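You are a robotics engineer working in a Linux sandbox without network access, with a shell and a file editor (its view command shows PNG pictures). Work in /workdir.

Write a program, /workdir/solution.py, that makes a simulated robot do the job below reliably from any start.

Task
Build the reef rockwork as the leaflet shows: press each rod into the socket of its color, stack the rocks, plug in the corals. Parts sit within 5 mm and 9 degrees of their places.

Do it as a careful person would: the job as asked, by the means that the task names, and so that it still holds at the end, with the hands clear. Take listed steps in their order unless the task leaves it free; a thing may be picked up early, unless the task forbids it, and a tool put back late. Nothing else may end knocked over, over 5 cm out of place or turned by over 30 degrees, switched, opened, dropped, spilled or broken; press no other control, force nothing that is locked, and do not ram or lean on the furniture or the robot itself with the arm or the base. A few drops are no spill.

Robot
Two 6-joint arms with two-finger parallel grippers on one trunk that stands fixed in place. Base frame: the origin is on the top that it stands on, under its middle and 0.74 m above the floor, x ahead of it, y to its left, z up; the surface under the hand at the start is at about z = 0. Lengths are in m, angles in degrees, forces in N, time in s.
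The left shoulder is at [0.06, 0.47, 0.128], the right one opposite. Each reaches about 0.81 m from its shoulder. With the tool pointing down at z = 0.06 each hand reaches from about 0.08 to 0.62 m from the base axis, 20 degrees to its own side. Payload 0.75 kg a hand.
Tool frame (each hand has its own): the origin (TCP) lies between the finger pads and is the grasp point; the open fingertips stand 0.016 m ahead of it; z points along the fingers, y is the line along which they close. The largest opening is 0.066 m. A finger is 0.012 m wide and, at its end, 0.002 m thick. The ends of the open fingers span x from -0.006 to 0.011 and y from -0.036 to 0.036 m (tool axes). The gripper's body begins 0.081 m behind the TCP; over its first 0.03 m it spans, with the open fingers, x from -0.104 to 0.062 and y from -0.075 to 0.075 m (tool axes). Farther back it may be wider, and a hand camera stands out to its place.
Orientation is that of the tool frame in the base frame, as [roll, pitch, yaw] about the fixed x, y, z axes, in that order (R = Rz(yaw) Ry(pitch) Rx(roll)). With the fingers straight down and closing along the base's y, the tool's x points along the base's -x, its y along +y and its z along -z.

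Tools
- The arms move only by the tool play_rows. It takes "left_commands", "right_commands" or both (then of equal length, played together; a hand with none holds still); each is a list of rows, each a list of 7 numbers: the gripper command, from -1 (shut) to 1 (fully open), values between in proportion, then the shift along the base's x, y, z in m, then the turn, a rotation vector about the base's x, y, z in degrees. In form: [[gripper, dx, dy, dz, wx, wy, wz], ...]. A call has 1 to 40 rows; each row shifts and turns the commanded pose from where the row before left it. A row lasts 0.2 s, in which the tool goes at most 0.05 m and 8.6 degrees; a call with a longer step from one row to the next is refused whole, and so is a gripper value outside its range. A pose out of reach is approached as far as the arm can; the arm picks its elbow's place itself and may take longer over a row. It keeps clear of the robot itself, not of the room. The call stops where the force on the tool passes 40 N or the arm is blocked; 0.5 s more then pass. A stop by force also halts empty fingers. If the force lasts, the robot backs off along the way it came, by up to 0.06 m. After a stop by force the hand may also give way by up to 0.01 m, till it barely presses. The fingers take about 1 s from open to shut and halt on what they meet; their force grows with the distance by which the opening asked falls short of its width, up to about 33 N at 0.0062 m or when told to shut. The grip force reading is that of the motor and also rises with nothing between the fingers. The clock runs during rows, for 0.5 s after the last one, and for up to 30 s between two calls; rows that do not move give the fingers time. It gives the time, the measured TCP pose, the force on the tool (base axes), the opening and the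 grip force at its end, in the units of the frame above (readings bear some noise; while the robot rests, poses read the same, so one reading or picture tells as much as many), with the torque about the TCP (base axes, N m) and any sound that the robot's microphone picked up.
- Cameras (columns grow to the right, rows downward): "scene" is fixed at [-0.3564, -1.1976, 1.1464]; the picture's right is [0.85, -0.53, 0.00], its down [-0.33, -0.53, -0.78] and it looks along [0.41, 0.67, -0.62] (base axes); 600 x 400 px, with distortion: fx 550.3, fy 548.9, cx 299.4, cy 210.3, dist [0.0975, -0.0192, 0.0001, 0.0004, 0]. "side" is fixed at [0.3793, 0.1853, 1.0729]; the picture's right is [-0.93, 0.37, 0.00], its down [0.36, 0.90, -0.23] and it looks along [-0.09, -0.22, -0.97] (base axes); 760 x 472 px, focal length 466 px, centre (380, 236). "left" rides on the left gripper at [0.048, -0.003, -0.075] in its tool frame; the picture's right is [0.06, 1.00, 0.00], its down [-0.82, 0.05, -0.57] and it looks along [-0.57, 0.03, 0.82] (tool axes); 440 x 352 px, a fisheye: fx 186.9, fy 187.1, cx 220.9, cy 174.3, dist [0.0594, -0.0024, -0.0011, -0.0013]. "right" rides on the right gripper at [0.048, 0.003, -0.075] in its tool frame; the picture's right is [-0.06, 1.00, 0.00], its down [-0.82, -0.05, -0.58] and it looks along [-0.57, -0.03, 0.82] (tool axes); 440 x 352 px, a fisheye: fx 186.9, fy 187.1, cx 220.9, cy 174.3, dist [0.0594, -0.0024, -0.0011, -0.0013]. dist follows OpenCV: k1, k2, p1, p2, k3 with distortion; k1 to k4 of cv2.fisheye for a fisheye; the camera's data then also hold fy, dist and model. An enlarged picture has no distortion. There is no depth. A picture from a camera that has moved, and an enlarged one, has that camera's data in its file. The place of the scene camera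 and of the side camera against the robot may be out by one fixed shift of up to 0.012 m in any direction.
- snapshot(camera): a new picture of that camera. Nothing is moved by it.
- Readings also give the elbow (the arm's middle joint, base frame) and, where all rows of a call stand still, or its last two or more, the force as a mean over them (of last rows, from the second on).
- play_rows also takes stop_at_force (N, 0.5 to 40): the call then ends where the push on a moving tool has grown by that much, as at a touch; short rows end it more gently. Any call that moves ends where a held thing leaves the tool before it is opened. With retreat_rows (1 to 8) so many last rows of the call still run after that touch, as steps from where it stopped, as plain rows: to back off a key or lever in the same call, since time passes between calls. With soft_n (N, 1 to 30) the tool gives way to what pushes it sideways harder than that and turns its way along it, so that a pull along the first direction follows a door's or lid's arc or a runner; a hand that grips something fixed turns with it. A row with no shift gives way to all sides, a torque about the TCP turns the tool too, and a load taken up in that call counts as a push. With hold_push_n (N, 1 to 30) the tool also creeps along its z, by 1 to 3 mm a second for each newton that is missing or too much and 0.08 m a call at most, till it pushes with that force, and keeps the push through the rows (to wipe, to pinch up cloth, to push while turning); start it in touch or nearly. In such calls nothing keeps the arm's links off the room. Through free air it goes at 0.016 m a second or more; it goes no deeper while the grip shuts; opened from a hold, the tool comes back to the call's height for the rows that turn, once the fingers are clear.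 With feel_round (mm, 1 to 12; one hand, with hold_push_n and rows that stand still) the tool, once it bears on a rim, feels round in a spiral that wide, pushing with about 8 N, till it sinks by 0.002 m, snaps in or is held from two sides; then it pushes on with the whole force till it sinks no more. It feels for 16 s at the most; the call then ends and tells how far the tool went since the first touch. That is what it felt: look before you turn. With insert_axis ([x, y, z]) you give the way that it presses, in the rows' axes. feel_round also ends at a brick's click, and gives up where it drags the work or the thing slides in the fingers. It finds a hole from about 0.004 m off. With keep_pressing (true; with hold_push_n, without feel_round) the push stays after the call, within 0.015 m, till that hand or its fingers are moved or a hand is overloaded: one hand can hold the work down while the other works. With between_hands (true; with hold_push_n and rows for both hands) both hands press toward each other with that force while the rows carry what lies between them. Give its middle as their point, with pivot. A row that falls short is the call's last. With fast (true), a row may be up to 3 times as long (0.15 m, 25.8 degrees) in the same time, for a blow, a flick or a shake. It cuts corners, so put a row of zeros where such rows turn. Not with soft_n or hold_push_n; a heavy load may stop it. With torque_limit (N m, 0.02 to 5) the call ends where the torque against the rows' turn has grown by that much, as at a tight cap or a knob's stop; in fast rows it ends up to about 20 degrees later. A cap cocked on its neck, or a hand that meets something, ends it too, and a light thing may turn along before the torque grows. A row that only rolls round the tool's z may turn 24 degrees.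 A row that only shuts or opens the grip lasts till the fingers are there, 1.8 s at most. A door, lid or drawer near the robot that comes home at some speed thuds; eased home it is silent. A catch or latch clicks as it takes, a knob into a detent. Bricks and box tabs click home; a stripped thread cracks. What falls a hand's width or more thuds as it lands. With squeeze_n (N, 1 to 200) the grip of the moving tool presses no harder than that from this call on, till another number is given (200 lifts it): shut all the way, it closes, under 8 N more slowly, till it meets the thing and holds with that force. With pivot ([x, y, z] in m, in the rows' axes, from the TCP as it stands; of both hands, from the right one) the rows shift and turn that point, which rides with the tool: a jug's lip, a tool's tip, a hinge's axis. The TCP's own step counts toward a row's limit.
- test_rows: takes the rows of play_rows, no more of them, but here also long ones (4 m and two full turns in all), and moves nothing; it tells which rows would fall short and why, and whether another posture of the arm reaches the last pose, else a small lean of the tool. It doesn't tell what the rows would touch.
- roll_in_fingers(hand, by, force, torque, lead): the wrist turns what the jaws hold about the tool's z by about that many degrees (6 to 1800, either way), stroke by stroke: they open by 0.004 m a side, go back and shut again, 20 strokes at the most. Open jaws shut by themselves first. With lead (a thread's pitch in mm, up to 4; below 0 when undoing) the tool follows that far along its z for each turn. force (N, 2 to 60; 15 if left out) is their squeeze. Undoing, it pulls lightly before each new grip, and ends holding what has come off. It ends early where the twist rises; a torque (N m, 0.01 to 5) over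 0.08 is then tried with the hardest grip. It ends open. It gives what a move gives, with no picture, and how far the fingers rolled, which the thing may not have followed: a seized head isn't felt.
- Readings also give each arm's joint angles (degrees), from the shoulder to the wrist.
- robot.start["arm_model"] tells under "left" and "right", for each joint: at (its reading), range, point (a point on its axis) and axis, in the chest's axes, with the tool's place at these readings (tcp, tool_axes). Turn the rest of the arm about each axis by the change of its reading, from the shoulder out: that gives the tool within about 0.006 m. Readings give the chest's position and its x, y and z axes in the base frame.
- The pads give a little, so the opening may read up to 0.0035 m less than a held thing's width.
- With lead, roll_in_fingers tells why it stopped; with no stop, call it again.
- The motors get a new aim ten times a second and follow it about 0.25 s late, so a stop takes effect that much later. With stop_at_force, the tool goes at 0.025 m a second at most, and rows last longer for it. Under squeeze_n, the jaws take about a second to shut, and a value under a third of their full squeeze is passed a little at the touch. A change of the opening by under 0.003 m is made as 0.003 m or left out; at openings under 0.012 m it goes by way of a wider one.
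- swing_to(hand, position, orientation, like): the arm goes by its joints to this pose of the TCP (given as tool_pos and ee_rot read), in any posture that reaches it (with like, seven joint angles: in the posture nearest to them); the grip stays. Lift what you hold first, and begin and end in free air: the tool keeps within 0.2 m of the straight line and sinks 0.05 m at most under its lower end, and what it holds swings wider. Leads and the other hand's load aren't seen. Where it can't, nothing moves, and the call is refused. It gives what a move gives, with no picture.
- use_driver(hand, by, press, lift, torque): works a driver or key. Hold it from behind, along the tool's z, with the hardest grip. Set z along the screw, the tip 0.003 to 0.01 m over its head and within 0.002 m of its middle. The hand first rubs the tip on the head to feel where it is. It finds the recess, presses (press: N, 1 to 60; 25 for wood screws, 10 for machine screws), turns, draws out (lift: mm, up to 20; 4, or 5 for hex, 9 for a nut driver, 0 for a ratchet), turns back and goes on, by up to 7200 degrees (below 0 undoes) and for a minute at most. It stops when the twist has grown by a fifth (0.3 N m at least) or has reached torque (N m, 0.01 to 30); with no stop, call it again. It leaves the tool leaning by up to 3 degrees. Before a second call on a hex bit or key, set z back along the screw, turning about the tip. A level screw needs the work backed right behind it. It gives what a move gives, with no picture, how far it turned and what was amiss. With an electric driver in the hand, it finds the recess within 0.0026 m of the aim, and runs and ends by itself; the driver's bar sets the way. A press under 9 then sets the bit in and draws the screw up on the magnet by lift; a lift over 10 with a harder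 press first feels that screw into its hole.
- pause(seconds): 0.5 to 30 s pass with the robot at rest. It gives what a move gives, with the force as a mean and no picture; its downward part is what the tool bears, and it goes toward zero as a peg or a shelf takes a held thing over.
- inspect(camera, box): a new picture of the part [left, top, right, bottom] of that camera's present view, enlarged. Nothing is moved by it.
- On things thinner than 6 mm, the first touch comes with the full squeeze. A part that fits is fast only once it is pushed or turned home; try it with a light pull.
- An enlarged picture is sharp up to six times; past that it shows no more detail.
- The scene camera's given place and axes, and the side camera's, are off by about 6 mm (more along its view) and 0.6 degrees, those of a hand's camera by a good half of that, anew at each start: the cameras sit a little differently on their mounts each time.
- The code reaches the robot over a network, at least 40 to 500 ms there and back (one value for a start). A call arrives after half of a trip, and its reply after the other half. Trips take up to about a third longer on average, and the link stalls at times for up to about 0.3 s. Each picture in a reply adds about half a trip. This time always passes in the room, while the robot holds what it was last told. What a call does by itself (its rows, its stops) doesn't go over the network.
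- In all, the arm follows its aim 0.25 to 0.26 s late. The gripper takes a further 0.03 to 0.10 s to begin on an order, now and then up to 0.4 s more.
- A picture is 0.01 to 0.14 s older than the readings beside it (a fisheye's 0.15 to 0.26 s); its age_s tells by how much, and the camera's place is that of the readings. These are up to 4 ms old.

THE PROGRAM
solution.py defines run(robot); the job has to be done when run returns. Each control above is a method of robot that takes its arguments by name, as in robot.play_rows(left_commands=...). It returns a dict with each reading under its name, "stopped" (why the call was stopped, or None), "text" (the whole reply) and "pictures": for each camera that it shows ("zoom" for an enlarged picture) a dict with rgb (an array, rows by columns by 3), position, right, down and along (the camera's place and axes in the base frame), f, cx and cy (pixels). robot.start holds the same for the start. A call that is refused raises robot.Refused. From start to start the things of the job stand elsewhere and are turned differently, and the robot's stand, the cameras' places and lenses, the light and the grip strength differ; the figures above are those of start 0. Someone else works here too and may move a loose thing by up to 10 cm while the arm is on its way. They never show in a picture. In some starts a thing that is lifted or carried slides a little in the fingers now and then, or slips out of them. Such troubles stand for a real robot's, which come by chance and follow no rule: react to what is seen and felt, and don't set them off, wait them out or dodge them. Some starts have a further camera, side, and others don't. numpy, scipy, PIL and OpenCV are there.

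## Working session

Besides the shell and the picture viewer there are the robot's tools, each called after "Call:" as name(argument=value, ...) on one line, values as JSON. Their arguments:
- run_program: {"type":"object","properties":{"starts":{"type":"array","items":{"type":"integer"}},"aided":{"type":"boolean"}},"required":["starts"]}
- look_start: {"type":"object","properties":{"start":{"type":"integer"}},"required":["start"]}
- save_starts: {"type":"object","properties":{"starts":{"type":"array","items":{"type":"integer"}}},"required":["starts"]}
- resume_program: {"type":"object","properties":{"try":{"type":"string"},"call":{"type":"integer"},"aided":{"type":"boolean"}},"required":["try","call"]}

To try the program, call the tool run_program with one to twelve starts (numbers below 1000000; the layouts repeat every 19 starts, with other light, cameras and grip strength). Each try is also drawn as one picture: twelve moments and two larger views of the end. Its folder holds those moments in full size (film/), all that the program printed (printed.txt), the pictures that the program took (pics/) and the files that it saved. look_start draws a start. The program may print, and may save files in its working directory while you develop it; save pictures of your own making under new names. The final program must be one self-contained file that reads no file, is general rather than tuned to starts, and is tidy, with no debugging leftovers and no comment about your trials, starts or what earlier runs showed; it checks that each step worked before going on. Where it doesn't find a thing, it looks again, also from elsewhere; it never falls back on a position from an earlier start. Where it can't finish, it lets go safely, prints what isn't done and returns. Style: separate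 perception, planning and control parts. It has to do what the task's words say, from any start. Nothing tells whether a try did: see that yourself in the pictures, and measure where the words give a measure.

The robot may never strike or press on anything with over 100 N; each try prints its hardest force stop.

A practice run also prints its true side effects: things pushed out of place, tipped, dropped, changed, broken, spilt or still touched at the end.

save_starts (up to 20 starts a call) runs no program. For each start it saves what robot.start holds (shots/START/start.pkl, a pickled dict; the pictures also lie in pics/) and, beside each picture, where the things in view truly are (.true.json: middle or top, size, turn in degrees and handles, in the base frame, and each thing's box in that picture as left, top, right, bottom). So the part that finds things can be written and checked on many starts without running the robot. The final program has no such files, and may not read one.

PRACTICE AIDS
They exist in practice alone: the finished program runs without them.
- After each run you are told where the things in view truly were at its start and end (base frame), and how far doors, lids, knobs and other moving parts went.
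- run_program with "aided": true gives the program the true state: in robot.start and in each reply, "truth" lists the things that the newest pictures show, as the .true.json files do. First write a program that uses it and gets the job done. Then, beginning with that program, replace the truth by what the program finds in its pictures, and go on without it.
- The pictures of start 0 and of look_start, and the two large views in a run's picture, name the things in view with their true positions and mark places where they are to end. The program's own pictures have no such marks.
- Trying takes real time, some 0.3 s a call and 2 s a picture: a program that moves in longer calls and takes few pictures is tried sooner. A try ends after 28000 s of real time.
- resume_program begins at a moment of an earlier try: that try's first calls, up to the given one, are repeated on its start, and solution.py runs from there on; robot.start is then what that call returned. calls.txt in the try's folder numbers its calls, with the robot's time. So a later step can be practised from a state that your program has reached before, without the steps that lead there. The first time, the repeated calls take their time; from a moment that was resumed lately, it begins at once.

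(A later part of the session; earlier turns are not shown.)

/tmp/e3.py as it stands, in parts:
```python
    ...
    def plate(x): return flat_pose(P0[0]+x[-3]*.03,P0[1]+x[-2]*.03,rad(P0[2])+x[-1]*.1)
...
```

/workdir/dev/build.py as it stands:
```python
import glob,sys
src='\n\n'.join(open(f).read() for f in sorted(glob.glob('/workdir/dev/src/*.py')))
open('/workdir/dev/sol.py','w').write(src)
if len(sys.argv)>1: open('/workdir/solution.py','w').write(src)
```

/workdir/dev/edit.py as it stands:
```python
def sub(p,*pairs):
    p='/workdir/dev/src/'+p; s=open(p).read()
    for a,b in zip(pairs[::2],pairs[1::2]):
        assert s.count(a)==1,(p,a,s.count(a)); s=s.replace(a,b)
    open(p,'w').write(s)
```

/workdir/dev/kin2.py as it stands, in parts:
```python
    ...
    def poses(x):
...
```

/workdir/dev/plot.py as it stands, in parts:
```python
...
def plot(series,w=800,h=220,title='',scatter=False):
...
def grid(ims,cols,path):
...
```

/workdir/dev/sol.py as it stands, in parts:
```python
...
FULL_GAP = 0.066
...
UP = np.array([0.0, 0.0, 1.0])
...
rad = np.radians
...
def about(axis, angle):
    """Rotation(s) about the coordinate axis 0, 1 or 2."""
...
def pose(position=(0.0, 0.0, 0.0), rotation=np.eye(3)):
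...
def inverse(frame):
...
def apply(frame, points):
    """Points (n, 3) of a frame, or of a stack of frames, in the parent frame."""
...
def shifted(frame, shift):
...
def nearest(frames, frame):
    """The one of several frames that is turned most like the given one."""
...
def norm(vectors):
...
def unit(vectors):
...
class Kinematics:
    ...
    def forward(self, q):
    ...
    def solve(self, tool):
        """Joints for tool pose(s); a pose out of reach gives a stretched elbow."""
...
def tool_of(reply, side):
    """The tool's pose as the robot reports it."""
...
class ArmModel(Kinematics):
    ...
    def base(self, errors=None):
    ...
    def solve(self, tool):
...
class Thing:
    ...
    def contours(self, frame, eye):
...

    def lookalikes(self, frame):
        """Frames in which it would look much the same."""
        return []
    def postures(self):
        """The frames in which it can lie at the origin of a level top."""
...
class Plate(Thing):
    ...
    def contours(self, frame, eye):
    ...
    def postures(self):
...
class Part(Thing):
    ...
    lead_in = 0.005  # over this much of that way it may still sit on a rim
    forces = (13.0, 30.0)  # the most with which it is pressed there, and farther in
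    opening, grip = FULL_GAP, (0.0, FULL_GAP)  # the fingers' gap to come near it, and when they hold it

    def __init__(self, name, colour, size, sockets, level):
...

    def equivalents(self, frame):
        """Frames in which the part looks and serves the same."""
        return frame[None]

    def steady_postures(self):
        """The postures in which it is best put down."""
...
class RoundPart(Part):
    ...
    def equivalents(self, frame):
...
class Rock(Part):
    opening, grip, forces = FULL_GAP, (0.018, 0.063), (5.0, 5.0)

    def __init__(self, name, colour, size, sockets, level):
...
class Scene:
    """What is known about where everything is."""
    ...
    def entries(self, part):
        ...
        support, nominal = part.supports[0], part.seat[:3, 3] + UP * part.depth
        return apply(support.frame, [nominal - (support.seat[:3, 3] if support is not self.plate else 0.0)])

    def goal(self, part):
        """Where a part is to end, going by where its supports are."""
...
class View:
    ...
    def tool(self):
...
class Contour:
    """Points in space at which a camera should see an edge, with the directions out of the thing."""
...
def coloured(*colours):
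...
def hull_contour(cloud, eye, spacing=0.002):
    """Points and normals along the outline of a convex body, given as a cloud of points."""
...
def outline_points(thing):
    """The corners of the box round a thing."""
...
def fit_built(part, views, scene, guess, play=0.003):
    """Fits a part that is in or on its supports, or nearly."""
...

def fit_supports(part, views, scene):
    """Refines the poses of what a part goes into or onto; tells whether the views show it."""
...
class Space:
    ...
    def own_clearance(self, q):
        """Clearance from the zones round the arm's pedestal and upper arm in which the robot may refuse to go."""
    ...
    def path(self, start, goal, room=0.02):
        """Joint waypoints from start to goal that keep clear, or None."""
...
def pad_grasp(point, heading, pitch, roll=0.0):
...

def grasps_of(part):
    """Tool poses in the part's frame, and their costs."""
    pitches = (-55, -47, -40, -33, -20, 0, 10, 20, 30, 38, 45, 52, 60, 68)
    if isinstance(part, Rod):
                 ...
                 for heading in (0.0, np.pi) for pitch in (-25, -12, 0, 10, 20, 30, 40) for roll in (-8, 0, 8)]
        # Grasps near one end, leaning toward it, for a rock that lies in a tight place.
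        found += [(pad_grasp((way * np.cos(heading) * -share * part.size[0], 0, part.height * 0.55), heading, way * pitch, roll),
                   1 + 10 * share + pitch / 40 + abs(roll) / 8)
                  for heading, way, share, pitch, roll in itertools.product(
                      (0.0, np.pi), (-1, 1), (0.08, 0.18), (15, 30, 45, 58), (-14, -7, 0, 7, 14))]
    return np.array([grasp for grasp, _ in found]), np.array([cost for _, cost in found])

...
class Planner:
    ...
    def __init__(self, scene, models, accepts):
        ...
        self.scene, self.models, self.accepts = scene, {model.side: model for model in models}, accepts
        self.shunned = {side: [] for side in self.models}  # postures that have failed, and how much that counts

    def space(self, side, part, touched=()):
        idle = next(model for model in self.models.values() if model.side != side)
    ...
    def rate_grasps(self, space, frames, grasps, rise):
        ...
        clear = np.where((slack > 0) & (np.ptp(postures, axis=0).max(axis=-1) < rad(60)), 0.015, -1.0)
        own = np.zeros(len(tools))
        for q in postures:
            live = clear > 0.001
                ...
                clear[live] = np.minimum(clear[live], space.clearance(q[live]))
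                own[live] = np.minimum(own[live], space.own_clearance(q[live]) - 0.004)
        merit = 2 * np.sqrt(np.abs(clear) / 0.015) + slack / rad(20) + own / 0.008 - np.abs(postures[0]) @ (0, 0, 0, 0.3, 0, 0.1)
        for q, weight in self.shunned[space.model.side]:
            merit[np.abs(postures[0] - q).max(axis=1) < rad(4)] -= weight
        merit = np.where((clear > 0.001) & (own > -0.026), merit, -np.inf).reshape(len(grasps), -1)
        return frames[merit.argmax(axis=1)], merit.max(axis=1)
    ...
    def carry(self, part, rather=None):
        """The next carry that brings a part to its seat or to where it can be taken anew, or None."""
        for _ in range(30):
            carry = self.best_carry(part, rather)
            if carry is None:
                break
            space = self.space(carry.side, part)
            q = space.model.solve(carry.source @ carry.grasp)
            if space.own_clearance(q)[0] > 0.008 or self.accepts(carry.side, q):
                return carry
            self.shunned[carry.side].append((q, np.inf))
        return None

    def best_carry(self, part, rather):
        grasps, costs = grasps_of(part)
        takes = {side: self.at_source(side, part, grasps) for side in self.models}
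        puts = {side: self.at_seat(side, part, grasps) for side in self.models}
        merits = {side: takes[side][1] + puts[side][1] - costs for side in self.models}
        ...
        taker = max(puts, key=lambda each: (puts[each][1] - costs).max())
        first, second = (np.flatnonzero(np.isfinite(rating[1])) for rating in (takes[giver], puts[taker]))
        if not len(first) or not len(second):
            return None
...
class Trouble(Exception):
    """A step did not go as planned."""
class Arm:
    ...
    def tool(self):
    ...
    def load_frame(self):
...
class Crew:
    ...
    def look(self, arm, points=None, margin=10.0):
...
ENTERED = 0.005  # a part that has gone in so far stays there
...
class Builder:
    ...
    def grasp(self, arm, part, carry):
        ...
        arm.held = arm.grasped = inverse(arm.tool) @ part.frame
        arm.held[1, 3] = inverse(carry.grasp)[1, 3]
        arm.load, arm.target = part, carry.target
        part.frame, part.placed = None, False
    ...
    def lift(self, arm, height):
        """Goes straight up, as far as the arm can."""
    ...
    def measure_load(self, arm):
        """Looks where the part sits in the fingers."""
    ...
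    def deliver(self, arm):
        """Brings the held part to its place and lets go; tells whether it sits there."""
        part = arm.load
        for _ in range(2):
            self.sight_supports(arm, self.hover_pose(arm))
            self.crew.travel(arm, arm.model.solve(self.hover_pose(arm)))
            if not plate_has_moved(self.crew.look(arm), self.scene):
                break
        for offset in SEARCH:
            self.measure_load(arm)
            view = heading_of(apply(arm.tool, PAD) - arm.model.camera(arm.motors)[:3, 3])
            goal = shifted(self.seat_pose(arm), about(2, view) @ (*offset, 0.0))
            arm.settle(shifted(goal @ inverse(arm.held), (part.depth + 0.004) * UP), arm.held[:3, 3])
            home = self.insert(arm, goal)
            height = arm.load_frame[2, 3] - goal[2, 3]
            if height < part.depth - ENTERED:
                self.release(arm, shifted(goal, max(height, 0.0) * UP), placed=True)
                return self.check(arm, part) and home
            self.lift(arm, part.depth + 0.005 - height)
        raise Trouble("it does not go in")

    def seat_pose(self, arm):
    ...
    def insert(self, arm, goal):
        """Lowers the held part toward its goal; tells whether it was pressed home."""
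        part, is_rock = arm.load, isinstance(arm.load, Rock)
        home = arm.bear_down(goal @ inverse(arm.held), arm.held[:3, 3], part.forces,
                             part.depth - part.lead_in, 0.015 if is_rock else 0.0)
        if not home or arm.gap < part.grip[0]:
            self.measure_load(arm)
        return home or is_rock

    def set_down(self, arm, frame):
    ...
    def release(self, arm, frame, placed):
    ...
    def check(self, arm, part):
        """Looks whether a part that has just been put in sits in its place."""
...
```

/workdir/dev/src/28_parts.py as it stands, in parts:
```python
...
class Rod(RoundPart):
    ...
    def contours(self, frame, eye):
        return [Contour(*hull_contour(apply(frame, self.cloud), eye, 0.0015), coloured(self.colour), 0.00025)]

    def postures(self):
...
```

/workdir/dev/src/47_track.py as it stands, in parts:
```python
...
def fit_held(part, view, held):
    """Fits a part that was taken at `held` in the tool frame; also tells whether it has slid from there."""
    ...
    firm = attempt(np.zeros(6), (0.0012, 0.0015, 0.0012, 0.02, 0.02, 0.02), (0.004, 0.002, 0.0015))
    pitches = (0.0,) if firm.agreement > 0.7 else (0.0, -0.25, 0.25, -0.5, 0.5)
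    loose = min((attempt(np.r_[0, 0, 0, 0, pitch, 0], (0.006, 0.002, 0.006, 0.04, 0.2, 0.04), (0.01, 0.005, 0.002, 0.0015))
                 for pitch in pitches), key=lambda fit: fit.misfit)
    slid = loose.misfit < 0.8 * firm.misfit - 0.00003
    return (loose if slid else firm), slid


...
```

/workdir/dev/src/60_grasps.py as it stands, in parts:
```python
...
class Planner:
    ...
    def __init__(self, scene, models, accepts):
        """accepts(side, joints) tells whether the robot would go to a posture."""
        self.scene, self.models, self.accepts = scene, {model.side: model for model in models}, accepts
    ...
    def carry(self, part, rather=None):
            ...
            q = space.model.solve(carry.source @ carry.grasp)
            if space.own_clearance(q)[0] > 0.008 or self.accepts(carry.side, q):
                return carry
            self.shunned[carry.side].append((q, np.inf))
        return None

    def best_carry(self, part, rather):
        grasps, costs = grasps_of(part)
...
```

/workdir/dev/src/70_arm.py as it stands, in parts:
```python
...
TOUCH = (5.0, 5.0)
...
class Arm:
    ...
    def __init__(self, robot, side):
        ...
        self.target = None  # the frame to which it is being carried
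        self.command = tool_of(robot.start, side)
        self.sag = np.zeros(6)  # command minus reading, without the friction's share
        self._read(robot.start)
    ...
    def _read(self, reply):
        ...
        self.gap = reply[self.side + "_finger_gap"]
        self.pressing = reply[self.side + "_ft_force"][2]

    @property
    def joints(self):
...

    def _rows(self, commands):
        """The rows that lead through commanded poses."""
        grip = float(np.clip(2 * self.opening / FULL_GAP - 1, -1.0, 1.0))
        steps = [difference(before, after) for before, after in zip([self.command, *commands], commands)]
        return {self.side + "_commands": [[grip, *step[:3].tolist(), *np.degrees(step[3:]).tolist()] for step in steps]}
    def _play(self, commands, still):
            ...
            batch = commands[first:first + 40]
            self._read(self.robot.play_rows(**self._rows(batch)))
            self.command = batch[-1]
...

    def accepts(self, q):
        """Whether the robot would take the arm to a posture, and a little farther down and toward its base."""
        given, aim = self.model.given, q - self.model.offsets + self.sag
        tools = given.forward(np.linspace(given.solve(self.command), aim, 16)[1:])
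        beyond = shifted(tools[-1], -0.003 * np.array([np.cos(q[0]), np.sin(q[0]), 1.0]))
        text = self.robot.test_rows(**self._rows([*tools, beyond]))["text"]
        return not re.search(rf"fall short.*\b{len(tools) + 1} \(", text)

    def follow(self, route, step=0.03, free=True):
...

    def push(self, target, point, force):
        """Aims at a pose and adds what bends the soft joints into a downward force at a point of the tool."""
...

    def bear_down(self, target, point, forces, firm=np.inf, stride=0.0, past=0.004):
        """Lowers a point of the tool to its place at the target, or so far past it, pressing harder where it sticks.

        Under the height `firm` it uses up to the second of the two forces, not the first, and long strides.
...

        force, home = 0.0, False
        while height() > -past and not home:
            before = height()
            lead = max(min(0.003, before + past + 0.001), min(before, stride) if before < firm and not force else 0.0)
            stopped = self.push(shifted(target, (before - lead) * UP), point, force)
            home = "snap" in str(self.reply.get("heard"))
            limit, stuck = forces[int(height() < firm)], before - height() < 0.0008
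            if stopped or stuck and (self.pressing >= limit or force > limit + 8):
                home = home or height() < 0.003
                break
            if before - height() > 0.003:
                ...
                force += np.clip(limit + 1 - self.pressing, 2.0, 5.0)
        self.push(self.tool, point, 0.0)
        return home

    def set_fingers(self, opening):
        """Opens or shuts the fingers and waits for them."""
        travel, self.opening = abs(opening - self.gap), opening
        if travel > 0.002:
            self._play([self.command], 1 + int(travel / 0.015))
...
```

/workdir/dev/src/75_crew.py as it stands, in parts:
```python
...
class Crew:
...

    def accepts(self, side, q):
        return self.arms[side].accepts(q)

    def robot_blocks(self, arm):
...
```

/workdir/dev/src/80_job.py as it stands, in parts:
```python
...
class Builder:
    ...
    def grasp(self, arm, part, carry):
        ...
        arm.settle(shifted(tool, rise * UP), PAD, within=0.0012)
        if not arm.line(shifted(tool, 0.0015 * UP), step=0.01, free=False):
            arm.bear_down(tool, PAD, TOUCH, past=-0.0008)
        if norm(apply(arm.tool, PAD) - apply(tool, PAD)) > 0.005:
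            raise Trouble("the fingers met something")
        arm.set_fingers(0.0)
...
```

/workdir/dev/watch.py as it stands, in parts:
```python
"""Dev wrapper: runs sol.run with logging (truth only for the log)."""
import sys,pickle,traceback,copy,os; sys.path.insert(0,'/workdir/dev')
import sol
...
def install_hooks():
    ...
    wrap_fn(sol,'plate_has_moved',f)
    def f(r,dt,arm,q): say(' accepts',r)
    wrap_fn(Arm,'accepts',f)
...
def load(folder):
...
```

View /tmp/a.png

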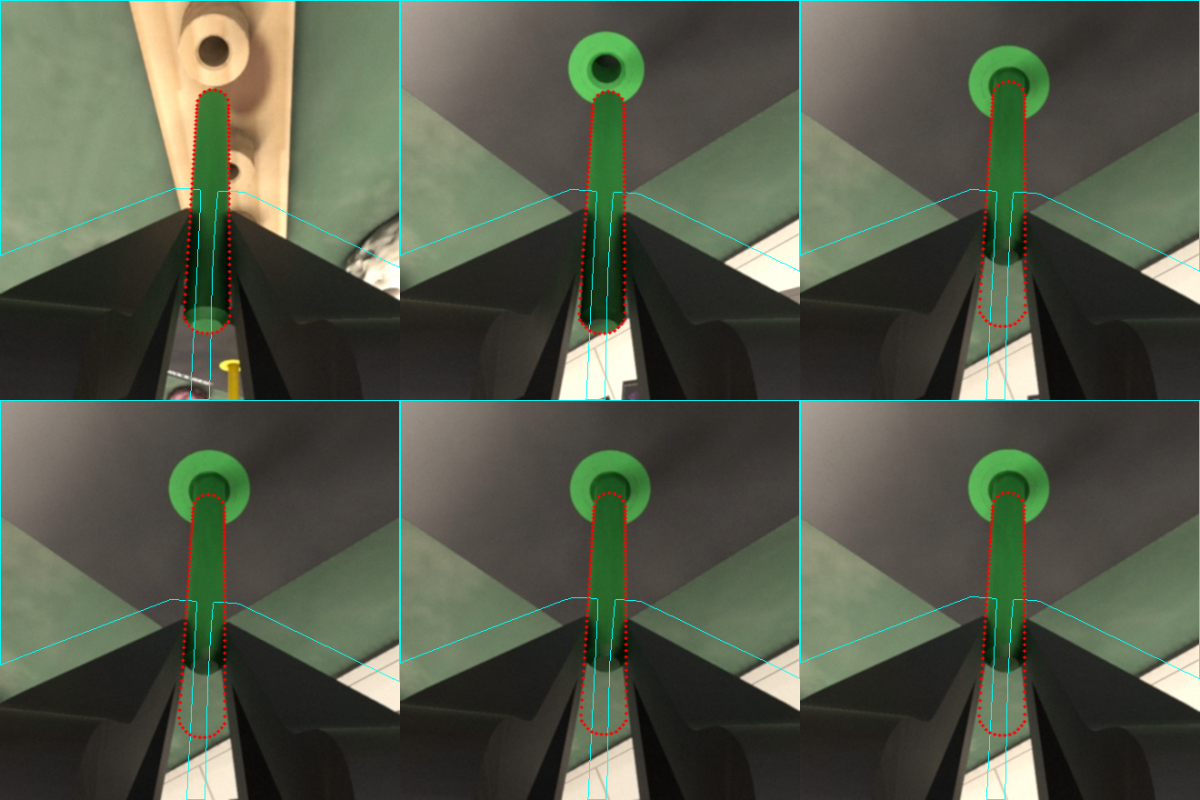

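```bash
cd /workdir; cat > /tmp/e.py <<'E'
import sys; sys.path.insert(0,'/workdir/dev')
from edit import sub
sub('28_parts.py','''        return [Contour(*hull_contour(apply(frame, self.cloud), eye, 0.0015), coloured(self.colour), 0.00025)]
''','''        points, normals = hull_contour(apply(frame, self.cloud), eye, 0.0005)
        # Only its short ends show where it is along its axis, so they are sampled more densely.
        kept = (np.arange(len(points)) % 3 == 0) | (np.abs(normals @ unit(np.cross(
            np.cross(eye - frame[:3, 3], frame[:3, 2]), eye - points)).T).diagonal() > 0.8)
        return [Contour(points[kept], normals[kept], coloured(self.colour), 0.00025)]
''')
E
cat > /tmp/e.py <<'E'
import sys; sys.path.insert(0,'/workdir/dev')
from edit import sub
sub('28_parts.py','''        return [Contour(*hull_contour(apply(frame, self.cloud), eye, 0.0015), coloured(self.colour), 0.00025)]
''','''        points, normals = hull_contour(apply(frame, self.cloud), eye, 0.0005)
        # Only its short ends show where it is along its axis, so they are sampled more densely.
        across = unit(np.cross(eye - frame[:3, 3], frame[:3, 2]))
        kept = (np.arange(len(points)) % 3 == 0) | (np.abs(normals @ across) < 0.6)
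        return [Contour(points[kept], normals[kept], coloured(self.colour), 0.00025)]
''')
sub('47_track.py','''    pitches = (0.0,) if firm.agreement > 0.7 else (0.0, -0.25, 0.25, -0.5, 0.5)
    loose = min((attempt(np.r_[0, 0, 0, 0, pitch, 0], (0.006, 0.002, 0.006, 0.04, 0.2, 0.04), (0.01, 0.005, 0.002, 0.0015))
                 for pitch in pitches), key=lambda fit: fit.misfit)
''','''    pitches = (0.0,) if firm.agreement > 0.7 else (0.0, -0.25, 0.25, -0.5, 0.5)
    slides = (0.0, -0.016, -0.008, 0.008) if isinstance(part, Rod) and firm.agreement < 0.9 else (0.0,)
    steps = [np.r_[0, 0, 0, 0, pitch, 0] for pitch in pitches] + [np.r_[slide * held[:3, 2], 0, 0, 0] for slide in slides[1:]]
    loose = min((attempt(step, (0.006, 0.002, 0.006, 0.04, 0.2, 0.04), (0.01, 0.005, 0.002, 0.0015)) for step in steps),
                key=lambda fit: fit.misfit)
''')
E
python3 /tmp/e.py; python3 dev/build.py; cat > /tmp/t.py <<'E'
import sys; sys.path.insert(0,'/workdir/dev')
from watch import *
for f in sys.argv[1:]:
    L=load(f)
    for r in L['fits']:
        if r['kind']=='held' and r['name'].endswith('rod'):
            sc,t=scene_of(r); v=L['V'][r['views'][0]]
            fit,slid=fit_held(t,v,r['guess'])
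            g=v.tool@r['guess']
            dn=(inverse(g)@fit.frame)[:3,3]*1e3; do=(inverse(g)@r['fit'].frame)[:3,3]*1e3
            print(f[-4:],r['n'],t.name[:3],'old a%.2f'%r['fit'].agreement,do,'new a%.2f n%d'%(fit.agreement,fit.count),dn,'SLID' if slid else '')
E
python3 /tmp/t.py 027_start1010 027_start1009 027_start1013 027_start1023 023_start1009 023_start1013 023_start1022 023_start1024 2>&1 | awk '{print}' | sed -E 's/ +/ /g' > /tmp/o.txt; grep -c . /tmp/o.txt; grep -E "SLID|new a0\.[0-8]" /tmp/o.txt
```

```text
90
1010 235 gre old a0.85 [-4. 0.3 -0.8] new a0.96 n70 [ -1.9 0.3 -12.6] SLID
1010 243 gre old a0.81 [-3.6 0.4 -0.3] new a0.93 n71 [ -4.1 0.3 -12.7] SLID
1010 245 gre old a0.81 [-3.4 0.3 -0.3] new a0.97 n73 [ -4.1 0.2 -12.6] SLID
1010 254 gre old a0.77 [-3.4 0.2 -0.3] new a0.97 n70 [ -3.7 0.1 -12.2] SLID
1010 256 gre old a0.79 [-3.2 0.2 -0.3] new a0.96 n70 [ -3.2 0.1 -13. ] SLID
1010 264 gre old a0.81 [-3.6 0.3 -0.3] new a0.94 n69 [ -3.5 0.1 -12.4] SLID
1010 266 gre old a0.85 [-4.1 0.3 -0.6] new a0.97 n71 [ -3.2 0.2 -12.8] SLID
1010 276 gre old a0.81 [-3.7 0.3 -0.3] new a0.94 n71 [ -4.3 0.2 -12.6] SLID
1010 330 gre old a0.51 [13.9 -4.5 9.1] new a0.61 n51 [ 7.5 -3.4 13. ] SLID
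1010 337 gre old a0.53 [2. 1. 1.2] new a0.58 n48 [2.6 1.2 1.1] 
1010 364 gre old a0.78 [27.1 -0. 10.3] new a0.91 n55 [2.6 6.8 1.8] SLID
1010 448 gre old a0.95 [8.4 1. 3.8] new a0.82 n60 [ 4.2 0.8 -2.4] 
1010 529 gre old a0.72 [ 5.7 -0.2 -1.8] new a0.82 n57 [ 5.6 -0.2 -1.9] 
1010 587 gre old a0.75 [-4.5 -4.3 0.2] new a0.82 n67 [-4.9 -4.4 0.4] 
1023 148 yel old a0.79 [-2.3 0.2 -0.2] new a0.70 n43 [-3.6 0.1 -0. ] 
1023 159 yel old a0.91 [-3.1 -0.1 -0.6] new a0.86 n43 [-3.9 -0.1 0.1] 
1009 157 yel old a1.00 [-0.2 0.2 -0.6] new a0.98 n48 [-0.3 0.2 -0.7] SLID
1022 137 yel old a0.94 [ 1.1 -0. 0.1] new a0.86 n50 [-3.9 -0.4 -2.2] 
1024 191 gre old a0.97 [-0.2 0.7 -0.3] new a0.87 n46 [-0.3 0.7 -0.3] 
1024 207 gre old a0.97 [1. 1.2 0.7] new a0.93 n44 [ 1.5 1.1 -1.4] SLID
1024 217 gre old a1.00 [1. 1.4 0.9] new a0.84 n44 [-1.1 1.6 1. ] 
1024 310 gre old a0.85 [ 0.9 0.8 -1.2] new a0.83 n77 [ 0.3 0.9 -0.9] 
```

```bash
cd /workdir; grep -v "^1010 [2-5]" /tmp/o.txt | awk '{print}' | python3 -c "
import sys,re
import numpy as np
D=[]
for l in sys.stdin:
    a=[np.array(x.split(),float) for x in re.findall(r'\[([^\]]*)\]',l)]
    D.append((a[0],a[1]))
    if np.abs(a[0]-a[1]).max()>0.9: print(l.strip())
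D=np.array(D); print(len(D),D[:,0].mean(0),D[:,0].std(0),D[:,1].mean(0),D[:,1].std(0))
"; cat dev/src/30_view.py | sed -n 1,92p
```

```text
1023 148 yel old a0.79 [-2.3 0.2 -0.2] new a0.70 n43 [-3.6 0.1 -0. ]
1009 144 yel old a0.94 [ 0.3 0.3 -1.1] new a0.90 n49 [-0.8 0.2 -1.1]
1022 137 yel old a0.94 [ 1.1 -0. 0.1] new a0.86 n50 [-3.9 -0.4 -2.2]
1024 207 gre old a0.97 [1. 1.2 0.7] new a0.93 n44 [ 1.5 1.1 -1.4] SLID
1024 217 gre old a1.00 [1. 1.4 0.9] new a0.84 n44 [-1.1 1.6 1. ]
1024 239 gre old a0.96 [ 5.9 1.1 -1.3] new a0.97 n34 [4.1 1.2 1.4]
74 [-0.57972973  0.27702703 -0.26756757] [1.53191099 0.57434976 0.56975768] [-0.81081081  0.27027027 -0.2527027 ] [1.52931424 0.59040292 0.66030766]
# =============================================================================
# Perception: pictures and colours
# =============================================================================

def tones_of(rgb):
    logs = np.log(np.asarray(rgb, np.float32) + 3.0)
    return np.stack([logs[..., 0] - logs[..., 1], logs[..., 2] - logs[..., 1], logs.mean(axis=-1)], axis=-1)


def tone_distance(tones, colour):
    """Squared distance from a colour, in its own spreads; shade and gloss change its saturation."""
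    hue, brightness = np.float32(TONES[colour][:2]), TONES[colour][2]
    strength = np.clip(tones[..., :2] @ hue / (hue @ hue), 0.6, 1.7)
    spread = 0.04 + 0.1 * norm(hue) * strength
    return ((((tones[..., :2] - strength[..., None] * hue) ** 2).sum(axis=-1)) / spread ** 2
            + ((tones[..., 2] - brightness) / 0.5) ** 2)


def likeness(tones, *colours):
    """From 0 to 1: how much more the tones look like one of the colours than like anything else."""
    own = sum(np.exp(-0.5 * tone_distance(tones, colour)) for colour in colours)
    rival = 0.0 if "table" in colours else np.exp(-0.5 * tone_distance(tones, "table"))
    return own / (own + rival + 0.01)


class View:
    """A hand camera's picture together with the arm's posture."""

    def __init__(self, picture, model, gap, screens=(), load=None):
        """The screens are blocks that were in the way; the load is a cloud of points in the tool frame."""
        self.rgb, self.lens, self.model = picture["rgb"], Lens(picture), model
        self.gap, self.screens, self.load = gap, screens, load
        self.motors = model.given.solve(camera_of(picture) @ inverse(model.given_mount))

    @property
    def camera(self):
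        return self.model.camera(self.motors)

    @property
    def eye(self):
        return self.camera[:3, 3]

    @property
    def tool(self):
        return self.model.forward(self.motors + self.model.offsets)

    @cached_property
    def tones(self):
        return tones_of(cv2.GaussianBlur(self.rgb, (0, 0), 0.6)) + self.model.cast

    @cached_property
    def clear(self):
        return self.model.clear_pixels(self.lens, self.gap, self.load)

    def silhouette(self, clouds):
        return self.lens.silhouette([apply(inverse(self.camera), cloud) for cloud in clouds])

    def project(self, points):
        return self.lens.project(apply(inverse(self.camera), points))

    def grain(self, point):
        """The size of a pixel at a point."""
        return norm(point - self.eye) / self.lens.focal[0]

    def rays(self, pixels):
        return self.lens.rays(pixels) @ self.camera[:3, :3].T

    def on_level(self, pixels, height):
        """Where the pixels' rays meet a horizontal plane."""
        rays = self.rays(pixels)
        return self.eye + rays * ((height - self.eye[2]) / np.minimum(rays[..., 2:], -1e-3))

    def sample(self, image, pixels):
        """Values of an image of this view at an (n, m, 2) array of pixels; zero outside it."""
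        pixels = np.clip(pixels - 0.5, -9, 9999).astype(np.float32)
        return cv2.remap(np.asarray(image, np.float32), pixels, None, cv2.INTER_LINEAR)

    def shows(self, pixels):
        return self.sample(self.clear, pixels) > 0.99


def colour_cast(views):
    """What brings the table's tone in one camera's pictures to its reference."""
    spots = np.stack(np.meshgrid(np.arange(0.1, 0.45, 0.01), np.arange(-0.55, 0.55, 0.01), [0.0]), -1)[:, :, 0]
    tones = []
    for view in views:
        pixels = view.project(spots)
        steep = norm(spots[..., :2] - view.eye[:2]) < 0.8 * view.eye[2]
        tones.append(tones_of(view.sample(view.rgb, pixels))[view.shows(pixels) & steep])
    tones = np.vstack(tones)
    greener = tones[:, :2].sum(axis=1) < np.percentile(tones[:, :2].sum(axis=1), 75)
    return np.float32(TONES["table"] - np.median(tones[greener], axis=0))
```

```bash
cd /workdir; cat > /tmp/t.py <<'E'
import sys; sys.path.insert(0,'/workdir/dev')
from watch import *
import plot
ims=[]
for f,n in (('023_start1022',137),('027_start1023',148),('023_start1024',217),('023_start1024',239),('027_start1023',159),('023_start1009',144)):
    L=load(f)
    r=[r for r in L['fits'] if r['kind']=='held' and r['n']==n][0]
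    sc,t=scene_of(r); v=L['V'][r['views'][0]]
    fit,slid=fit_held(t,v,r['guess'])
    im=v.rgb.copy(); im=overlay(v,t.contours(v.tool@r['guess'],v.eye),im,(0,0,255)); im=overlay(v,t.contours(fit.frame,v.eye),im)
    h,w=im.shape[:2]; im=im[int(h*.1):int(h*.92),int(w*.38):int(w*.62)]
    ims.append(cv2.resize(im,(230,800),interpolation=cv2.INTER_AREA))
plot.grid(ims,6,'/tmp/a.png')
E
python3 /tmp/t.py
```

```text
(no output)
```

View /tmp/a.png

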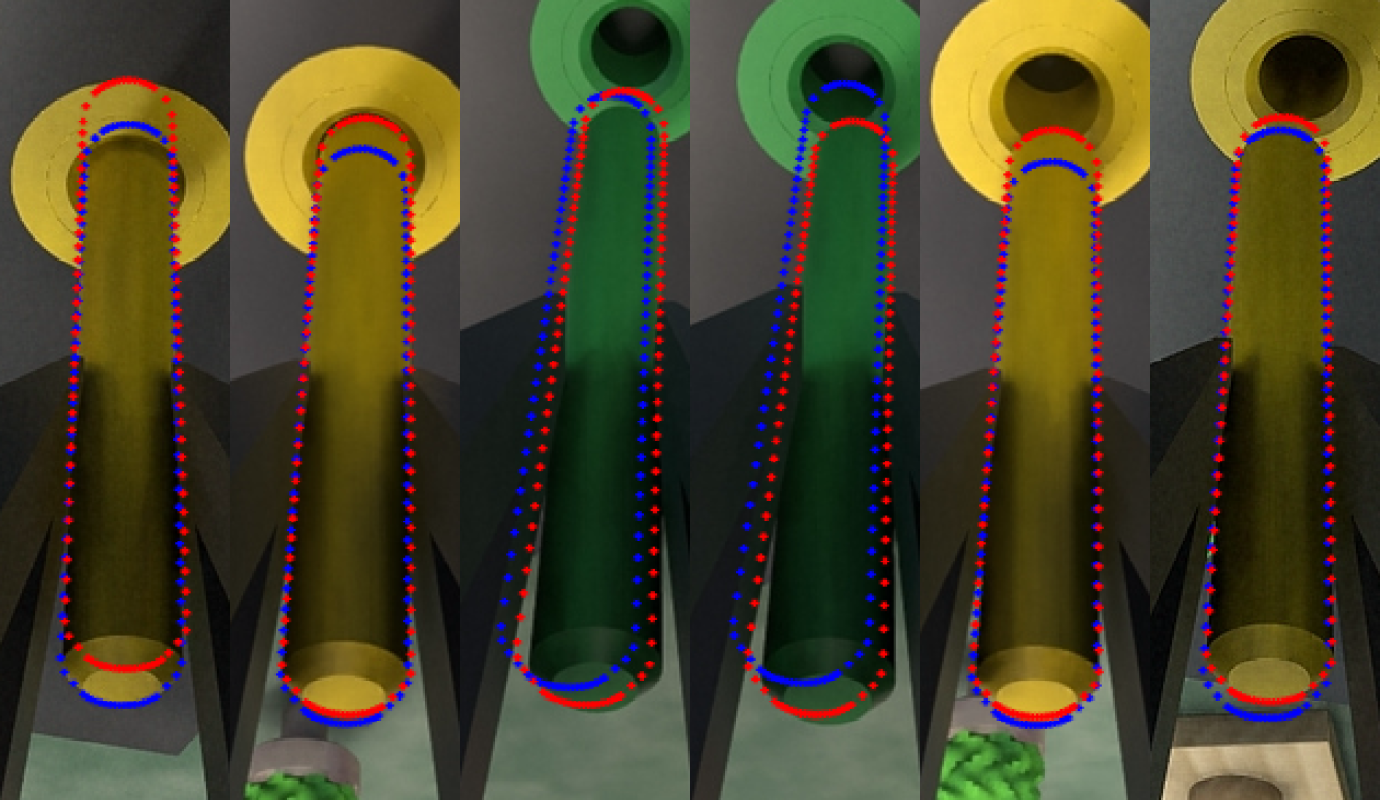

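```bash
cd /workdir; cat > /tmp/e.py <<'E'
import sys; sys.path.insert(0,'/workdir/dev')
from edit import sub
sub('28_parts.py','''        # Only its short ends show where it is along its axis, so they are sampled more densely.
        across = unit(np.cross(eye - frame[:3, 3], frame[:3, 2]))
        kept = (np.arange(len(points)) % 3 == 0) | (np.abs(normals @ across) < 0.6)
''','''        # Its nearer end shows best where it is along its axis, so that is sampled more densely.
        across, distances = unit(np.cross(eye - frame[:3, 3], frame[:3, 2])), norm(points - eye)
        kept = (np.arange(len(points)) % 3 == 0) | (np.abs(normals @ across) < 0.6) & (distances < distances.mean())
''')
E
python3 /tmp/e.py; python3 dev/build.py; cat > /tmp/t.py <<'E'
import sys; sys.path.insert(0,'/workdir/dev')
from watch import *
for f in sys.argv[1:]:
    L=load(f)
    for r in L['fits']:
        if r['kind']=='held' and r['name'].endswith('rod'):
            sc,t=scene_of(r); v=L['V'][r['views'][0]]
            fit,slid=fit_held(t,v,r['guess'])
            g=v.tool@r['guess']
            dn=(inverse(g)@fit.frame)[:3,3]*1e3; do=(inverse(g)@r['fit'].frame)[:3,3]*1e3
            if slid or np.abs(dn-do).max()>.7: print(f[-4:],r['n'],t.name[:3],'old a%.2f'%r['fit'].agreement,do,'new a%.2f n%d'%(fit.agreement,fit.count),dn,'SLID' if slid else '')
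E
python3 /tmp/t.py 027_start1010 027_start1009 027_start1013 027_start1023 023_start1009 023_start1013 023_start1022 023_start1024 2>&1 | sed -E 's/ +/ /g'
```

```text
1010 177 yel old a0.97 [-1. 0.2 -0.2] new a1.00 n41 [-1.2 0.1 0.3] SLID
1010 235 gre old a0.85 [-4. 0.3 -0.8] new a0.83 n71 [ -7. 0.1 -17.4] SLID
1010 243 gre old a0.81 [-3.6 0.4 -0.3] new a0.88 n73 [ -9.6 0.1 -16.5] SLID
1010 245 gre old a0.81 [-3.4 0.3 -0.3] new a0.86 n72 [ -9.6 -0.1 -16.5] SLID
1010 254 gre old a0.77 [-3.4 0.2 -0.3] new a0.83 n72 [ -9.1 -0.2 -16.2] SLID
1010 256 gre old a0.79 [-3.2 0.2 -0.3] new a0.86 n72 [ -8.8 -0.2 -16.7] SLID
1010 264 gre old a0.81 [-3.6 0.3 -0.3] new a0.83 n72 [ -8.7 -0.2 -16.9] SLID
1010 266 gre old a0.85 [-4.1 0.3 -0.6] new a0.83 n72 [ -8.8 -0. -16.8] SLID
1010 276 gre old a0.81 [-3.7 0.3 -0.3] new a0.86 n73 [ -9.9 -0.1 -16.4] SLID
1010 330 gre old a0.51 [13.9 -4.5 9.1] new a0.66 n44 [ 9. -3.9 12.7] SLID
1010 337 gre old a0.53 [2. 1. 1.2] new a0.79 n19 [24.5 2.2 12.6] SLID
1010 364 gre old a0.78 [27.1 -0. 10.3] new a0.79 n19 [27.4 -0.3 10.4] SLID
1010 448 gre old a0.95 [8.4 1. 3.8] new a0.76 n55 [ 3.5 0.8 -2.4] 
1010 529 gre old a0.72 [ 5.7 -0.2 -1.8] new a0.95 n41 [9.8 0.1 4.4] SLID
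1023 94 ora old a0.98 [-1.6 -0.1 -0.2] new a1.00 n63 [-1.9 -0.1 0.7] SLID
1023 159 yel old a0.91 [-3.1 -0.1 -0.6] new a0.94 n35 [-3.9 -0.2 -0.5] SLID
1023 161 yel old a0.94 [-3.6 -0.1 -0. ] new a1.00 n35 [-3.9 -0.1 -0.1] SLID
1023 204 gre old a1.00 [-1.8 -0.3 0.1] new a1.00 n38 [-1.7 -0.3 -0.6] SLID
1024 93 ora old a1.00 [-1.1 0.7 -1.3] new a0.97 n68 [-1.4 0.8 -0.4] 
1024 147 yel old a0.94 [0.4 0.2 0.4] new a0.97 n36 [0.3 0.2 0.5] SLID
1024 159 yel old a1.00 [-1.6 0.4 0.8] new a1.00 n39 [-1.8 0.3 0.9] SLID
1024 239 gre old a0.96 [ 5.9 1.1 -1.3] new a1.00 n27 [3.9 1.2 1.4] 
```

```bash
cd /workdir; cat > /tmp/e.py <<'E'
import sys; sys.path.insert(0,'/workdir/dev')
from edit import sub
sub('70_arm.py',
'''        self.command = tool_of(robot.start, side)
        self.sag''','''        self.snapped = False  # whether a snap has been heard since this was last cleared
        self.command = tool_of(robot.start, side)
        self.sag''',
'''        self.pressing = reply[self.side + "_ft_force"][2]
''','''        self.pressing = reply[self.side + "_ft_force"][2]
        self.snapped |= "snap" in str(reply.get("heard"))
''',
'''    def _rows(self, commands):
        """The rows that lead through commanded poses."""
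        grip = float(np.clip(2 * self.opening / FULL_GAP - 1, -1.0, 1.0))
''','''    def _rows(self, commands, opening):
        """The rows that lead through commanded poses."""
        grip = float(np.clip(2 * opening / FULL_GAP - 1, -1.0, 1.0))
''',
'''self.robot.play_rows(**self._rows(batch)))''','''self.robot.play_rows(**self._rows(batch, self.opening)))''',
'''            if re.search(rf"out of reach.*\\b{len(batch)} \\(", self.reply["text"]):
''','''            if "out of reach" in self.reply["text"]:
''',
'''    def accepts(self, q):
        """Whether the robot would take the arm to a posture, and a little farther down and toward its base."""
        given, aim = self.model.given, q - self.model.offsets + self.sag
        tools = given.forward(np.linspace(given.solve(self.command), aim, 16)[1:])
        beyond = shifted(tools[-1], -0.003 * np.array([np.cos(q[0]), np.sin(q[0]), 1.0]))
        text = self.robot.test_rows(**self._rows([*tools, beyond]))["text"]
        return not re.search(rf"fall short.*\\b{len(tools) + 1} \\(", text)
''','''    def accepts(self, q, opening):
        """Whether the robot would take the arm straight down to a posture, and a little farther toward its base."""
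        given, inward = self.model.given, -np.array([np.cos(q[0]), np.sin(q[0]), 0.0])
        tools = shifted(np.tile(self.model.forward(q), (9, 1, 1)), 0.002 * inward + np.outer(np.linspace(0.06, -0.004, 9), UP))
        descent = self.model.solve(tools) - self.model.offsets + self.sag
        way = np.linspace(given.solve(self.command), descent[0], 16)[1:-1]
        return "would fall short" not in self.robot.test_rows(**self._rows(given.forward(np.vstack([way, descent])), opening))["text"]
''',
'''    def push(self, target, point, force):''','''    def descend(self, target, point):
        """Comes straight down until a point of the tool is at its place; tells by how much it misses that."""
        lead = 0.001
        for _ in range(4):
            stopped = self.line(shifted(target, lead * UP), step=0.01, free=False)
            miss = apply(self.tool, point) - apply(target, point)
            if stopped or abs(miss[2]) < 0.0012:
                break
            lead = max(lead - np.clip(miss[2], -0.003, 0.003), -0.005)
            if miss[2] < 0:
                self.line(shifted(target, (lead + 0.006) * UP), step=0.01, free=False)
        return apply(self.tool, point) - apply(target, point)

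    def push(self, target, point, force):''',
'''        force, home = 0.0, False
        while height() > -past and not home:
''','''        force, home = 0.0, False
        while height() > -past and not self.snapped:
''',
'''            home = "snap" in str(self.reply.get("heard"))
''','',
'''                home = home or height() < 0.003
''','''                home = height() < 0.003
''',
'''        self.push(self.tool, point, 0.0)
        return home
''','''        self.push(self.tool, point, 0.0)
        return home or self.snapped
''',
'''        travel, self.opening = abs(opening - self.gap), opening
''','''        travel, self.opening, self.snapped = abs(opening - self.gap), opening, False
''',
'''        self.snapped = False  # whether a snap has been heard since this was last cleared
''','''        self.snapped = False  # whether a snap has been heard since the fingers last moved
''',
'''stride=0.0, past=0.004):
        """Lowers a point of the tool to its place at the target, or so far past it, pressing harder where it sticks.
''','''stride=0.0, past=0.004):
        """Lowers a point of the tool to its place at the target, or a little past it, pressing harder where it sticks.
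''')
sub('75_crew.py','''    def accepts(self, side, q):
        return self.arms[side].accepts(q)
''','''    def accepts(self, side, q, opening):
        return self.arms[side].accepts(q, opening)
''')
sub('60_grasps.py','''accepts(side, joints) tells''','''accepts(side, joints, opening) tells''',
'''self.accepts(carry.side, q):''','''self.accepts(carry.side, q, part.opening):''',
'''            self.shunned[carry.side].append((q, np.inf))
        return None
''','''            self.shunned[carry.side].append((q, np.inf))
        self.shunned = {side: [] for side in self.models}
        return None
''')
sub('80_job.py','''        if not arm.line(shifted(tool, 0.0015 * UP), step=0.01, free=False):
            arm.bear_down(tool, PAD, TOUCH, past=-0.0008)
        if norm(apply(arm.tool, PAD) - apply(tool, PAD)) > 0.005:
''','''        miss = arm.descend(tool, PAD)
        if miss[2] > 0.004 or norm(miss[:2]) > 0.007:
''')
E
python3 /tmp/e.py; grep -n "past" dev/src/*.py; grep -n "re\.\|import" dev/src/*.py | grep -v "are\.\|here\.\|more\.\|ure\.\|core\.\|ore\." | head -20
```

```text
dev/src/28_parts.py:71:            contours += [contour.past(hiding, eye) for contour in found]
dev/src/35_contour.py:14:    def past(self, blocks, eye):
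dev/src/70_arm.py:167:    def bear_down(self, target, point, forces, firm=np.inf, stride=0.0, past=0.004):
dev/src/70_arm.py:168:        """Lowers a point of the tool to its place at the target, or a little past it, pressing harder where it sticks.
dev/src/70_arm.py:177:        while height() > -past and not self.snapped:
dev/src/70_arm.py:179:            lead = max(min(0.003, before + past + 0.001), min(before, stride) if before < firm and not force else 0.0)
dev/src/00_head.py:3:import itertools
dev/src/00_head.py:4:import re
dev/src/00_head.py:5:import time
dev/src/00_head.py:6:from dataclasses import dataclass
dev/src/00_head.py:7:from functools import cached_property
dev/src/00_head.py:9:import cv2
dev/src/00_head.py:10:import numpy as np
dev/src/00_head.py:11:from scipy.interpolate import CubicSpline
dev/src/00_head.py:12:from scipy.ndimage import gaussian_filter1d, uniform_filter1d
dev/src/00_head.py:13:from scipy.optimize import least_squares
dev/src/00_head.py:14:from scipy.spatial.transform import Rotation
dev/src/47_track.py:92:    """Whether a view shows that the plate's rings, and the parts on it, are not where they were."""
```

```bash
cd /workdir; cat > /tmp/e.py <<'E'
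import sys; sys.path.insert(0,'/workdir/dev')
from edit import sub
sub('00_head.py','import re\n','','import cached_property','import cached_property, lru_cache')
sub('70_arm.py','''stride=0.0, past=0.004):''','''stride=0.0):''',
'''        force, home = 0.0, False
        while height() > -past''','''        force, home, past = 0.0, False, 0.004
        while height() > -past''')
sub('28_parts.py',
'''    forces = (13.0, 30.0)  # the most with which it is pressed there, and farther in
''','''    forces = (13.0, 30.0)  # the most with which it is pressed there, and farther in
    stride = 0.0   # how far it may be lowered at once when it is past the rim
''',
'''    opening, grip, forces = FULL_GAP, (0.018, 0.063), (5.0, 5.0)
''','''    opening, grip, forces, stride = FULL_GAP, (0.018, 0.063), (5.0, 5.0), 0.015
''',
'''    def lookalikes(self, frame):
        middle = UP''','''    def equivalents(self, frame):
        return frame @ pose(rotation=about(2, np.pi * np.arange(len(self.holes))))  # the arch is alike at both ends

    def lookalikes(self, frame):
        middle = UP''',
'''        return apply(support.frame, [nominal - (support.seat[:3, 3] if support is not self.plate else 0.0)])
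''','''        if support is self.plate:
            return apply(support.frame, [nominal])
        return apply(nearest(support.equivalents(support.frame), self.plate.frame), [nominal - support.seat[:3, 3]])
''')
sub('47_track.py','''def fit_supports(''','''def has_risen(part, view, scene, rise):
    """Whether a view shows a part that was in its place lifted by so much."""
    low, high = (fit_built(part, [view], scene, shifted(part.frame, height * UP), 0.0005) for height in (0.0, rise))
    return high.agreement > low.agreement + 0.2


def fit_supports(''')
sub('60_grasps.py',
'''def grasps_of(part):
    """Tool poses in the part's frame, and their costs."""
''','''def span_between_fingers(points):
    """The range along the closing line of those points in the tool frame that the fingers would meet."""
    x, y, back = points[..., 0], points[..., 1], 0.016 - points[..., 2]
    met = y[(back > -0.002) & (x > -0.003 - 0.41 * back) & (x < 0.011 + 0.2 * back)]
    return np.array([met.min(), met.max()])


def tight_grasps(rock):
    """Grasps near one end of a rock, which keep the hand away from one of its sides, and their costs."""
    found, descent = [], np.vstack([rock.cloud - height * UP for height in np.arange(0.0, 0.04, 0.005)])
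    for end, side, way, share, twist, pitch, roll in itertools.product(
            (-1, 1), (-1, 1), (-1, 1), (0.08, 0.18, 0.28), (0, 15), (15, 30, 45, 58), (0, 7, 14, 21)):
        grasp = pad_grasp((end * share * rock.size[0], 0.0, 0.55 * rock.height),
                          np.pi * (end == way) - end * side * rad(twist), way * pitch, -end * way * side * roll)
        span = span_between_fingers(apply(inverse(grasp), descent))
        spare = (FULL_GAP - np.ptp(span)) / 2 - 0.003
        if spare > -0.0005:
            shift = span.mean() - side * np.sign(grasp[1, 1]) * np.clip(spare, 0.0, 0.008)
            found.append((grasp @ pose((0.0, shift, 0.0)), 1 + 8 * share + pitch / 60 + twist / 20 + roll / 14))
    return found


@lru_cache
def grasps_of(part, awkward):
    """Tool poses in the part's frame, and their costs; `awkward` adds those for a rock in a tight place."""
''',
'''        # Grasps near one end, leaning toward it, for a rock that lies in a tight place.
        found += [(pad_grasp((way * np.cos(heading) * -share * part.size[0], 0, part.height * 0.55), heading, way * pitch, roll),
                   1 + 10 * share + pitch / 40 + abs(roll) / 8)
                  for heading, way, share, pitch, roll in itertools.product(
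                      (0.0, np.pi), (-1, 1), (0.08, 0.18), (15, 30, 45, 58), (-14, -7, 0, 7, 14))]
''','''        found += tight_grasps(part) if awkward else []
''',
'''        self.shunned = {side: [] for side in self.models}  # postures that have failed, and how much that counts
''','''        self.shunned = {side: [] for side in self.models}  # postures that have failed, and how much that counts
        self.refused = {side: [] for side in self.models}  # the arm's clearances from itself that were too small
''',
'''                own[live] = np.minimum(own[live], space.own_clearance(q[live]) - 0.004)
        merit = 2 * np.sqrt(np.abs(clear) / 0.015) + slack / rad(20) + own / 0.008 - np.abs(postures[0]) @ (0, 0, 0, 0.3, 0, 0.1)
''','''                own[live] = np.minimum(own[live], space.own_clearance(q[live]))
        merit = 2 * np.sqrt(np.abs(clear) / 0.015) + slack / rad(20) + own / 0.008 - np.abs(postures[0]) @ (0, 0, 0, 0.3, 0, 0.1)
        merit -= 2.0 * (own[:, None] < np.add(self.refused[space.model.side], 0.002)).sum(axis=1)
''',
'''        own = np.zeros(len(tools))
''','''        own = np.full(len(tools), 0.004)
''',
'''(own > -0.026)''','''(own > -0.022)''',
'''        for _ in range(30):
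            carry = self.best_carry(part, rather)
            if carry is None:
                break
            space = self.space(carry.side, part)
            q = space.model.solve(carry.source @ carry.grasp)
            if space.own_clearance(q)[0] > 0.008 or self.accepts(carry.side, q, part.opening):
                return carry
            self.shunned[carry.side].append((q, np.inf))
        self.shunned = {side: [] for side in self.models}
        return None

    def best_carry(self, part, rather):
        grasps, costs = grasps_of(part)
''','''        for attempt in range(20):
            carry = self.best_carry(part, rather, *grasps_of(part, attempt > 0))
            if carry is not None:
                space = self.space(carry.side, part)
                q = space.model.solve(carry.source @ carry.grasp)
                own = space.own_clearance(q)[0]
                if own > 0.008 or self.accepts(carry.side, q, part.opening):
                    return carry
                self.shunned[carry.side].append((q, np.inf))
                self.refused[carry.side].append(own)
            elif attempt > 0:
                break
        self.shunned = {side: [] for side in self.models}
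        return None

    def best_carry(self, part, rather, grasps, costs):
''',
'''        first, second = (np.flatnonzero(np.isfinite(rating[1])) for rating in (takes[giver], puts[taker]))
''','''        first, second = (np.argsort(costs - rating[1])[:min(np.isfinite(rating[1]).sum(), 30)]
                         for rating in (takes[giver], puts[taker]))
''')
sub('80_job.py',
'''        arm.held[1, 3] = inverse(carry.grasp)[1, 3]
''','''        arm.held[1, 3] -= span_between_fingers(apply(arm.held, part.surface)).mean() if isinstance(part, Rock) else arm.held[1, 3]
''',
'''            height = arm.load_frame[2, 3] - goal[2, 3]
            if height < part.depth - ENTERED:
                self.release(arm, shifted(goal, max(height, 0.0) * UP), placed=True)
                return self.check(arm, part) and home
            self.lift(arm, part.depth + 0.005 - height)
        raise Trouble("it does not go in")
''','''            height = 0.0 if arm.snapped else max(arm.load_frame[2, 3] - goal[2, 3], 0.0)
            if height < part.depth - ENTERED or not self.draw_out(arm, max(part.depth + 0.005 - height, 0.009)):
                self.release(arm, shifted(goal, height * UP), placed=True)
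                return self.check(arm, part) and home
        raise Trouble("it does not go in")
''',
'''        part, is_rock = arm.load, isinstance(arm.load, Rock)
        home = arm.bear_down(goal @ inverse(arm.held), arm.held[:3, 3], part.forces,
                             part.depth - part.lead_in, 0.015 if is_rock else 0.0)
        if not home or arm.gap < part.grip[0]:
            self.measure_load(arm)
        return home or is_rock
''','''        part = arm.load
        home = arm.bear_down(goal @ inverse(arm.held), arm.held[:3, 3], part.forces, part.depth - part.lead_in, part.stride)
        if not home or arm.gap < part.grip[0]:
            self.measure_load(arm)
        return home

    def draw_out(self, arm, rise):
        """Lifts a part that has not gone in, and tells whether it came free; one that sticks is put back."""
        part, stalled = arm.load, arm.aimed
        self.lift(arm, rise)
        rock = part.supports[0]
        stuck = isinstance(part, Coral) and has_risen(rock, self.crew.look(arm, outline_points(rock)), self.scene, rise)
        if stuck:
            arm.line(stalled, step=0.005, free=False)
        return not stuck
''')
E
python3 /tmp/e.py; python3 dev/build.py; sed -i 's/def f(r,dt,arm,q): say/def f(r,dt,arm,q,o): say/; s/if l.strip() and not l.startswith((.left.,.right.,.chest.,.time_s.,.stops so far.))/if l.strip() and ("out of reach" in l or not l.startswith(("left","right","chest","time_s","stops so far")))/' dev/watch.py; grep -n "out of reach" dev/watch.py | cut -c1-200; python3 - <<'E'
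import sys,time; sys.path.insert(0,'/workdir/dev')
from sol import *
for p in Scene().parts:
    if isinstance(p,Rock):
        t=time.time(); g,c=grasps_of(p,True); print(p.name,len(g),round(time.time()-t,2))
E
```

```text
17:                extra=[l for l in o['text'].split('\n') if l.strip() and ("out of reach" in l or not l.startswith(("left","right","chest","time_s","stops so far")))]
white rock 637 0.08
beige rock 737 0.08
purple rock 785 0.08
long arch rock 741 0.08
pink rock 810 0.08
grey rock 810 0.07
```

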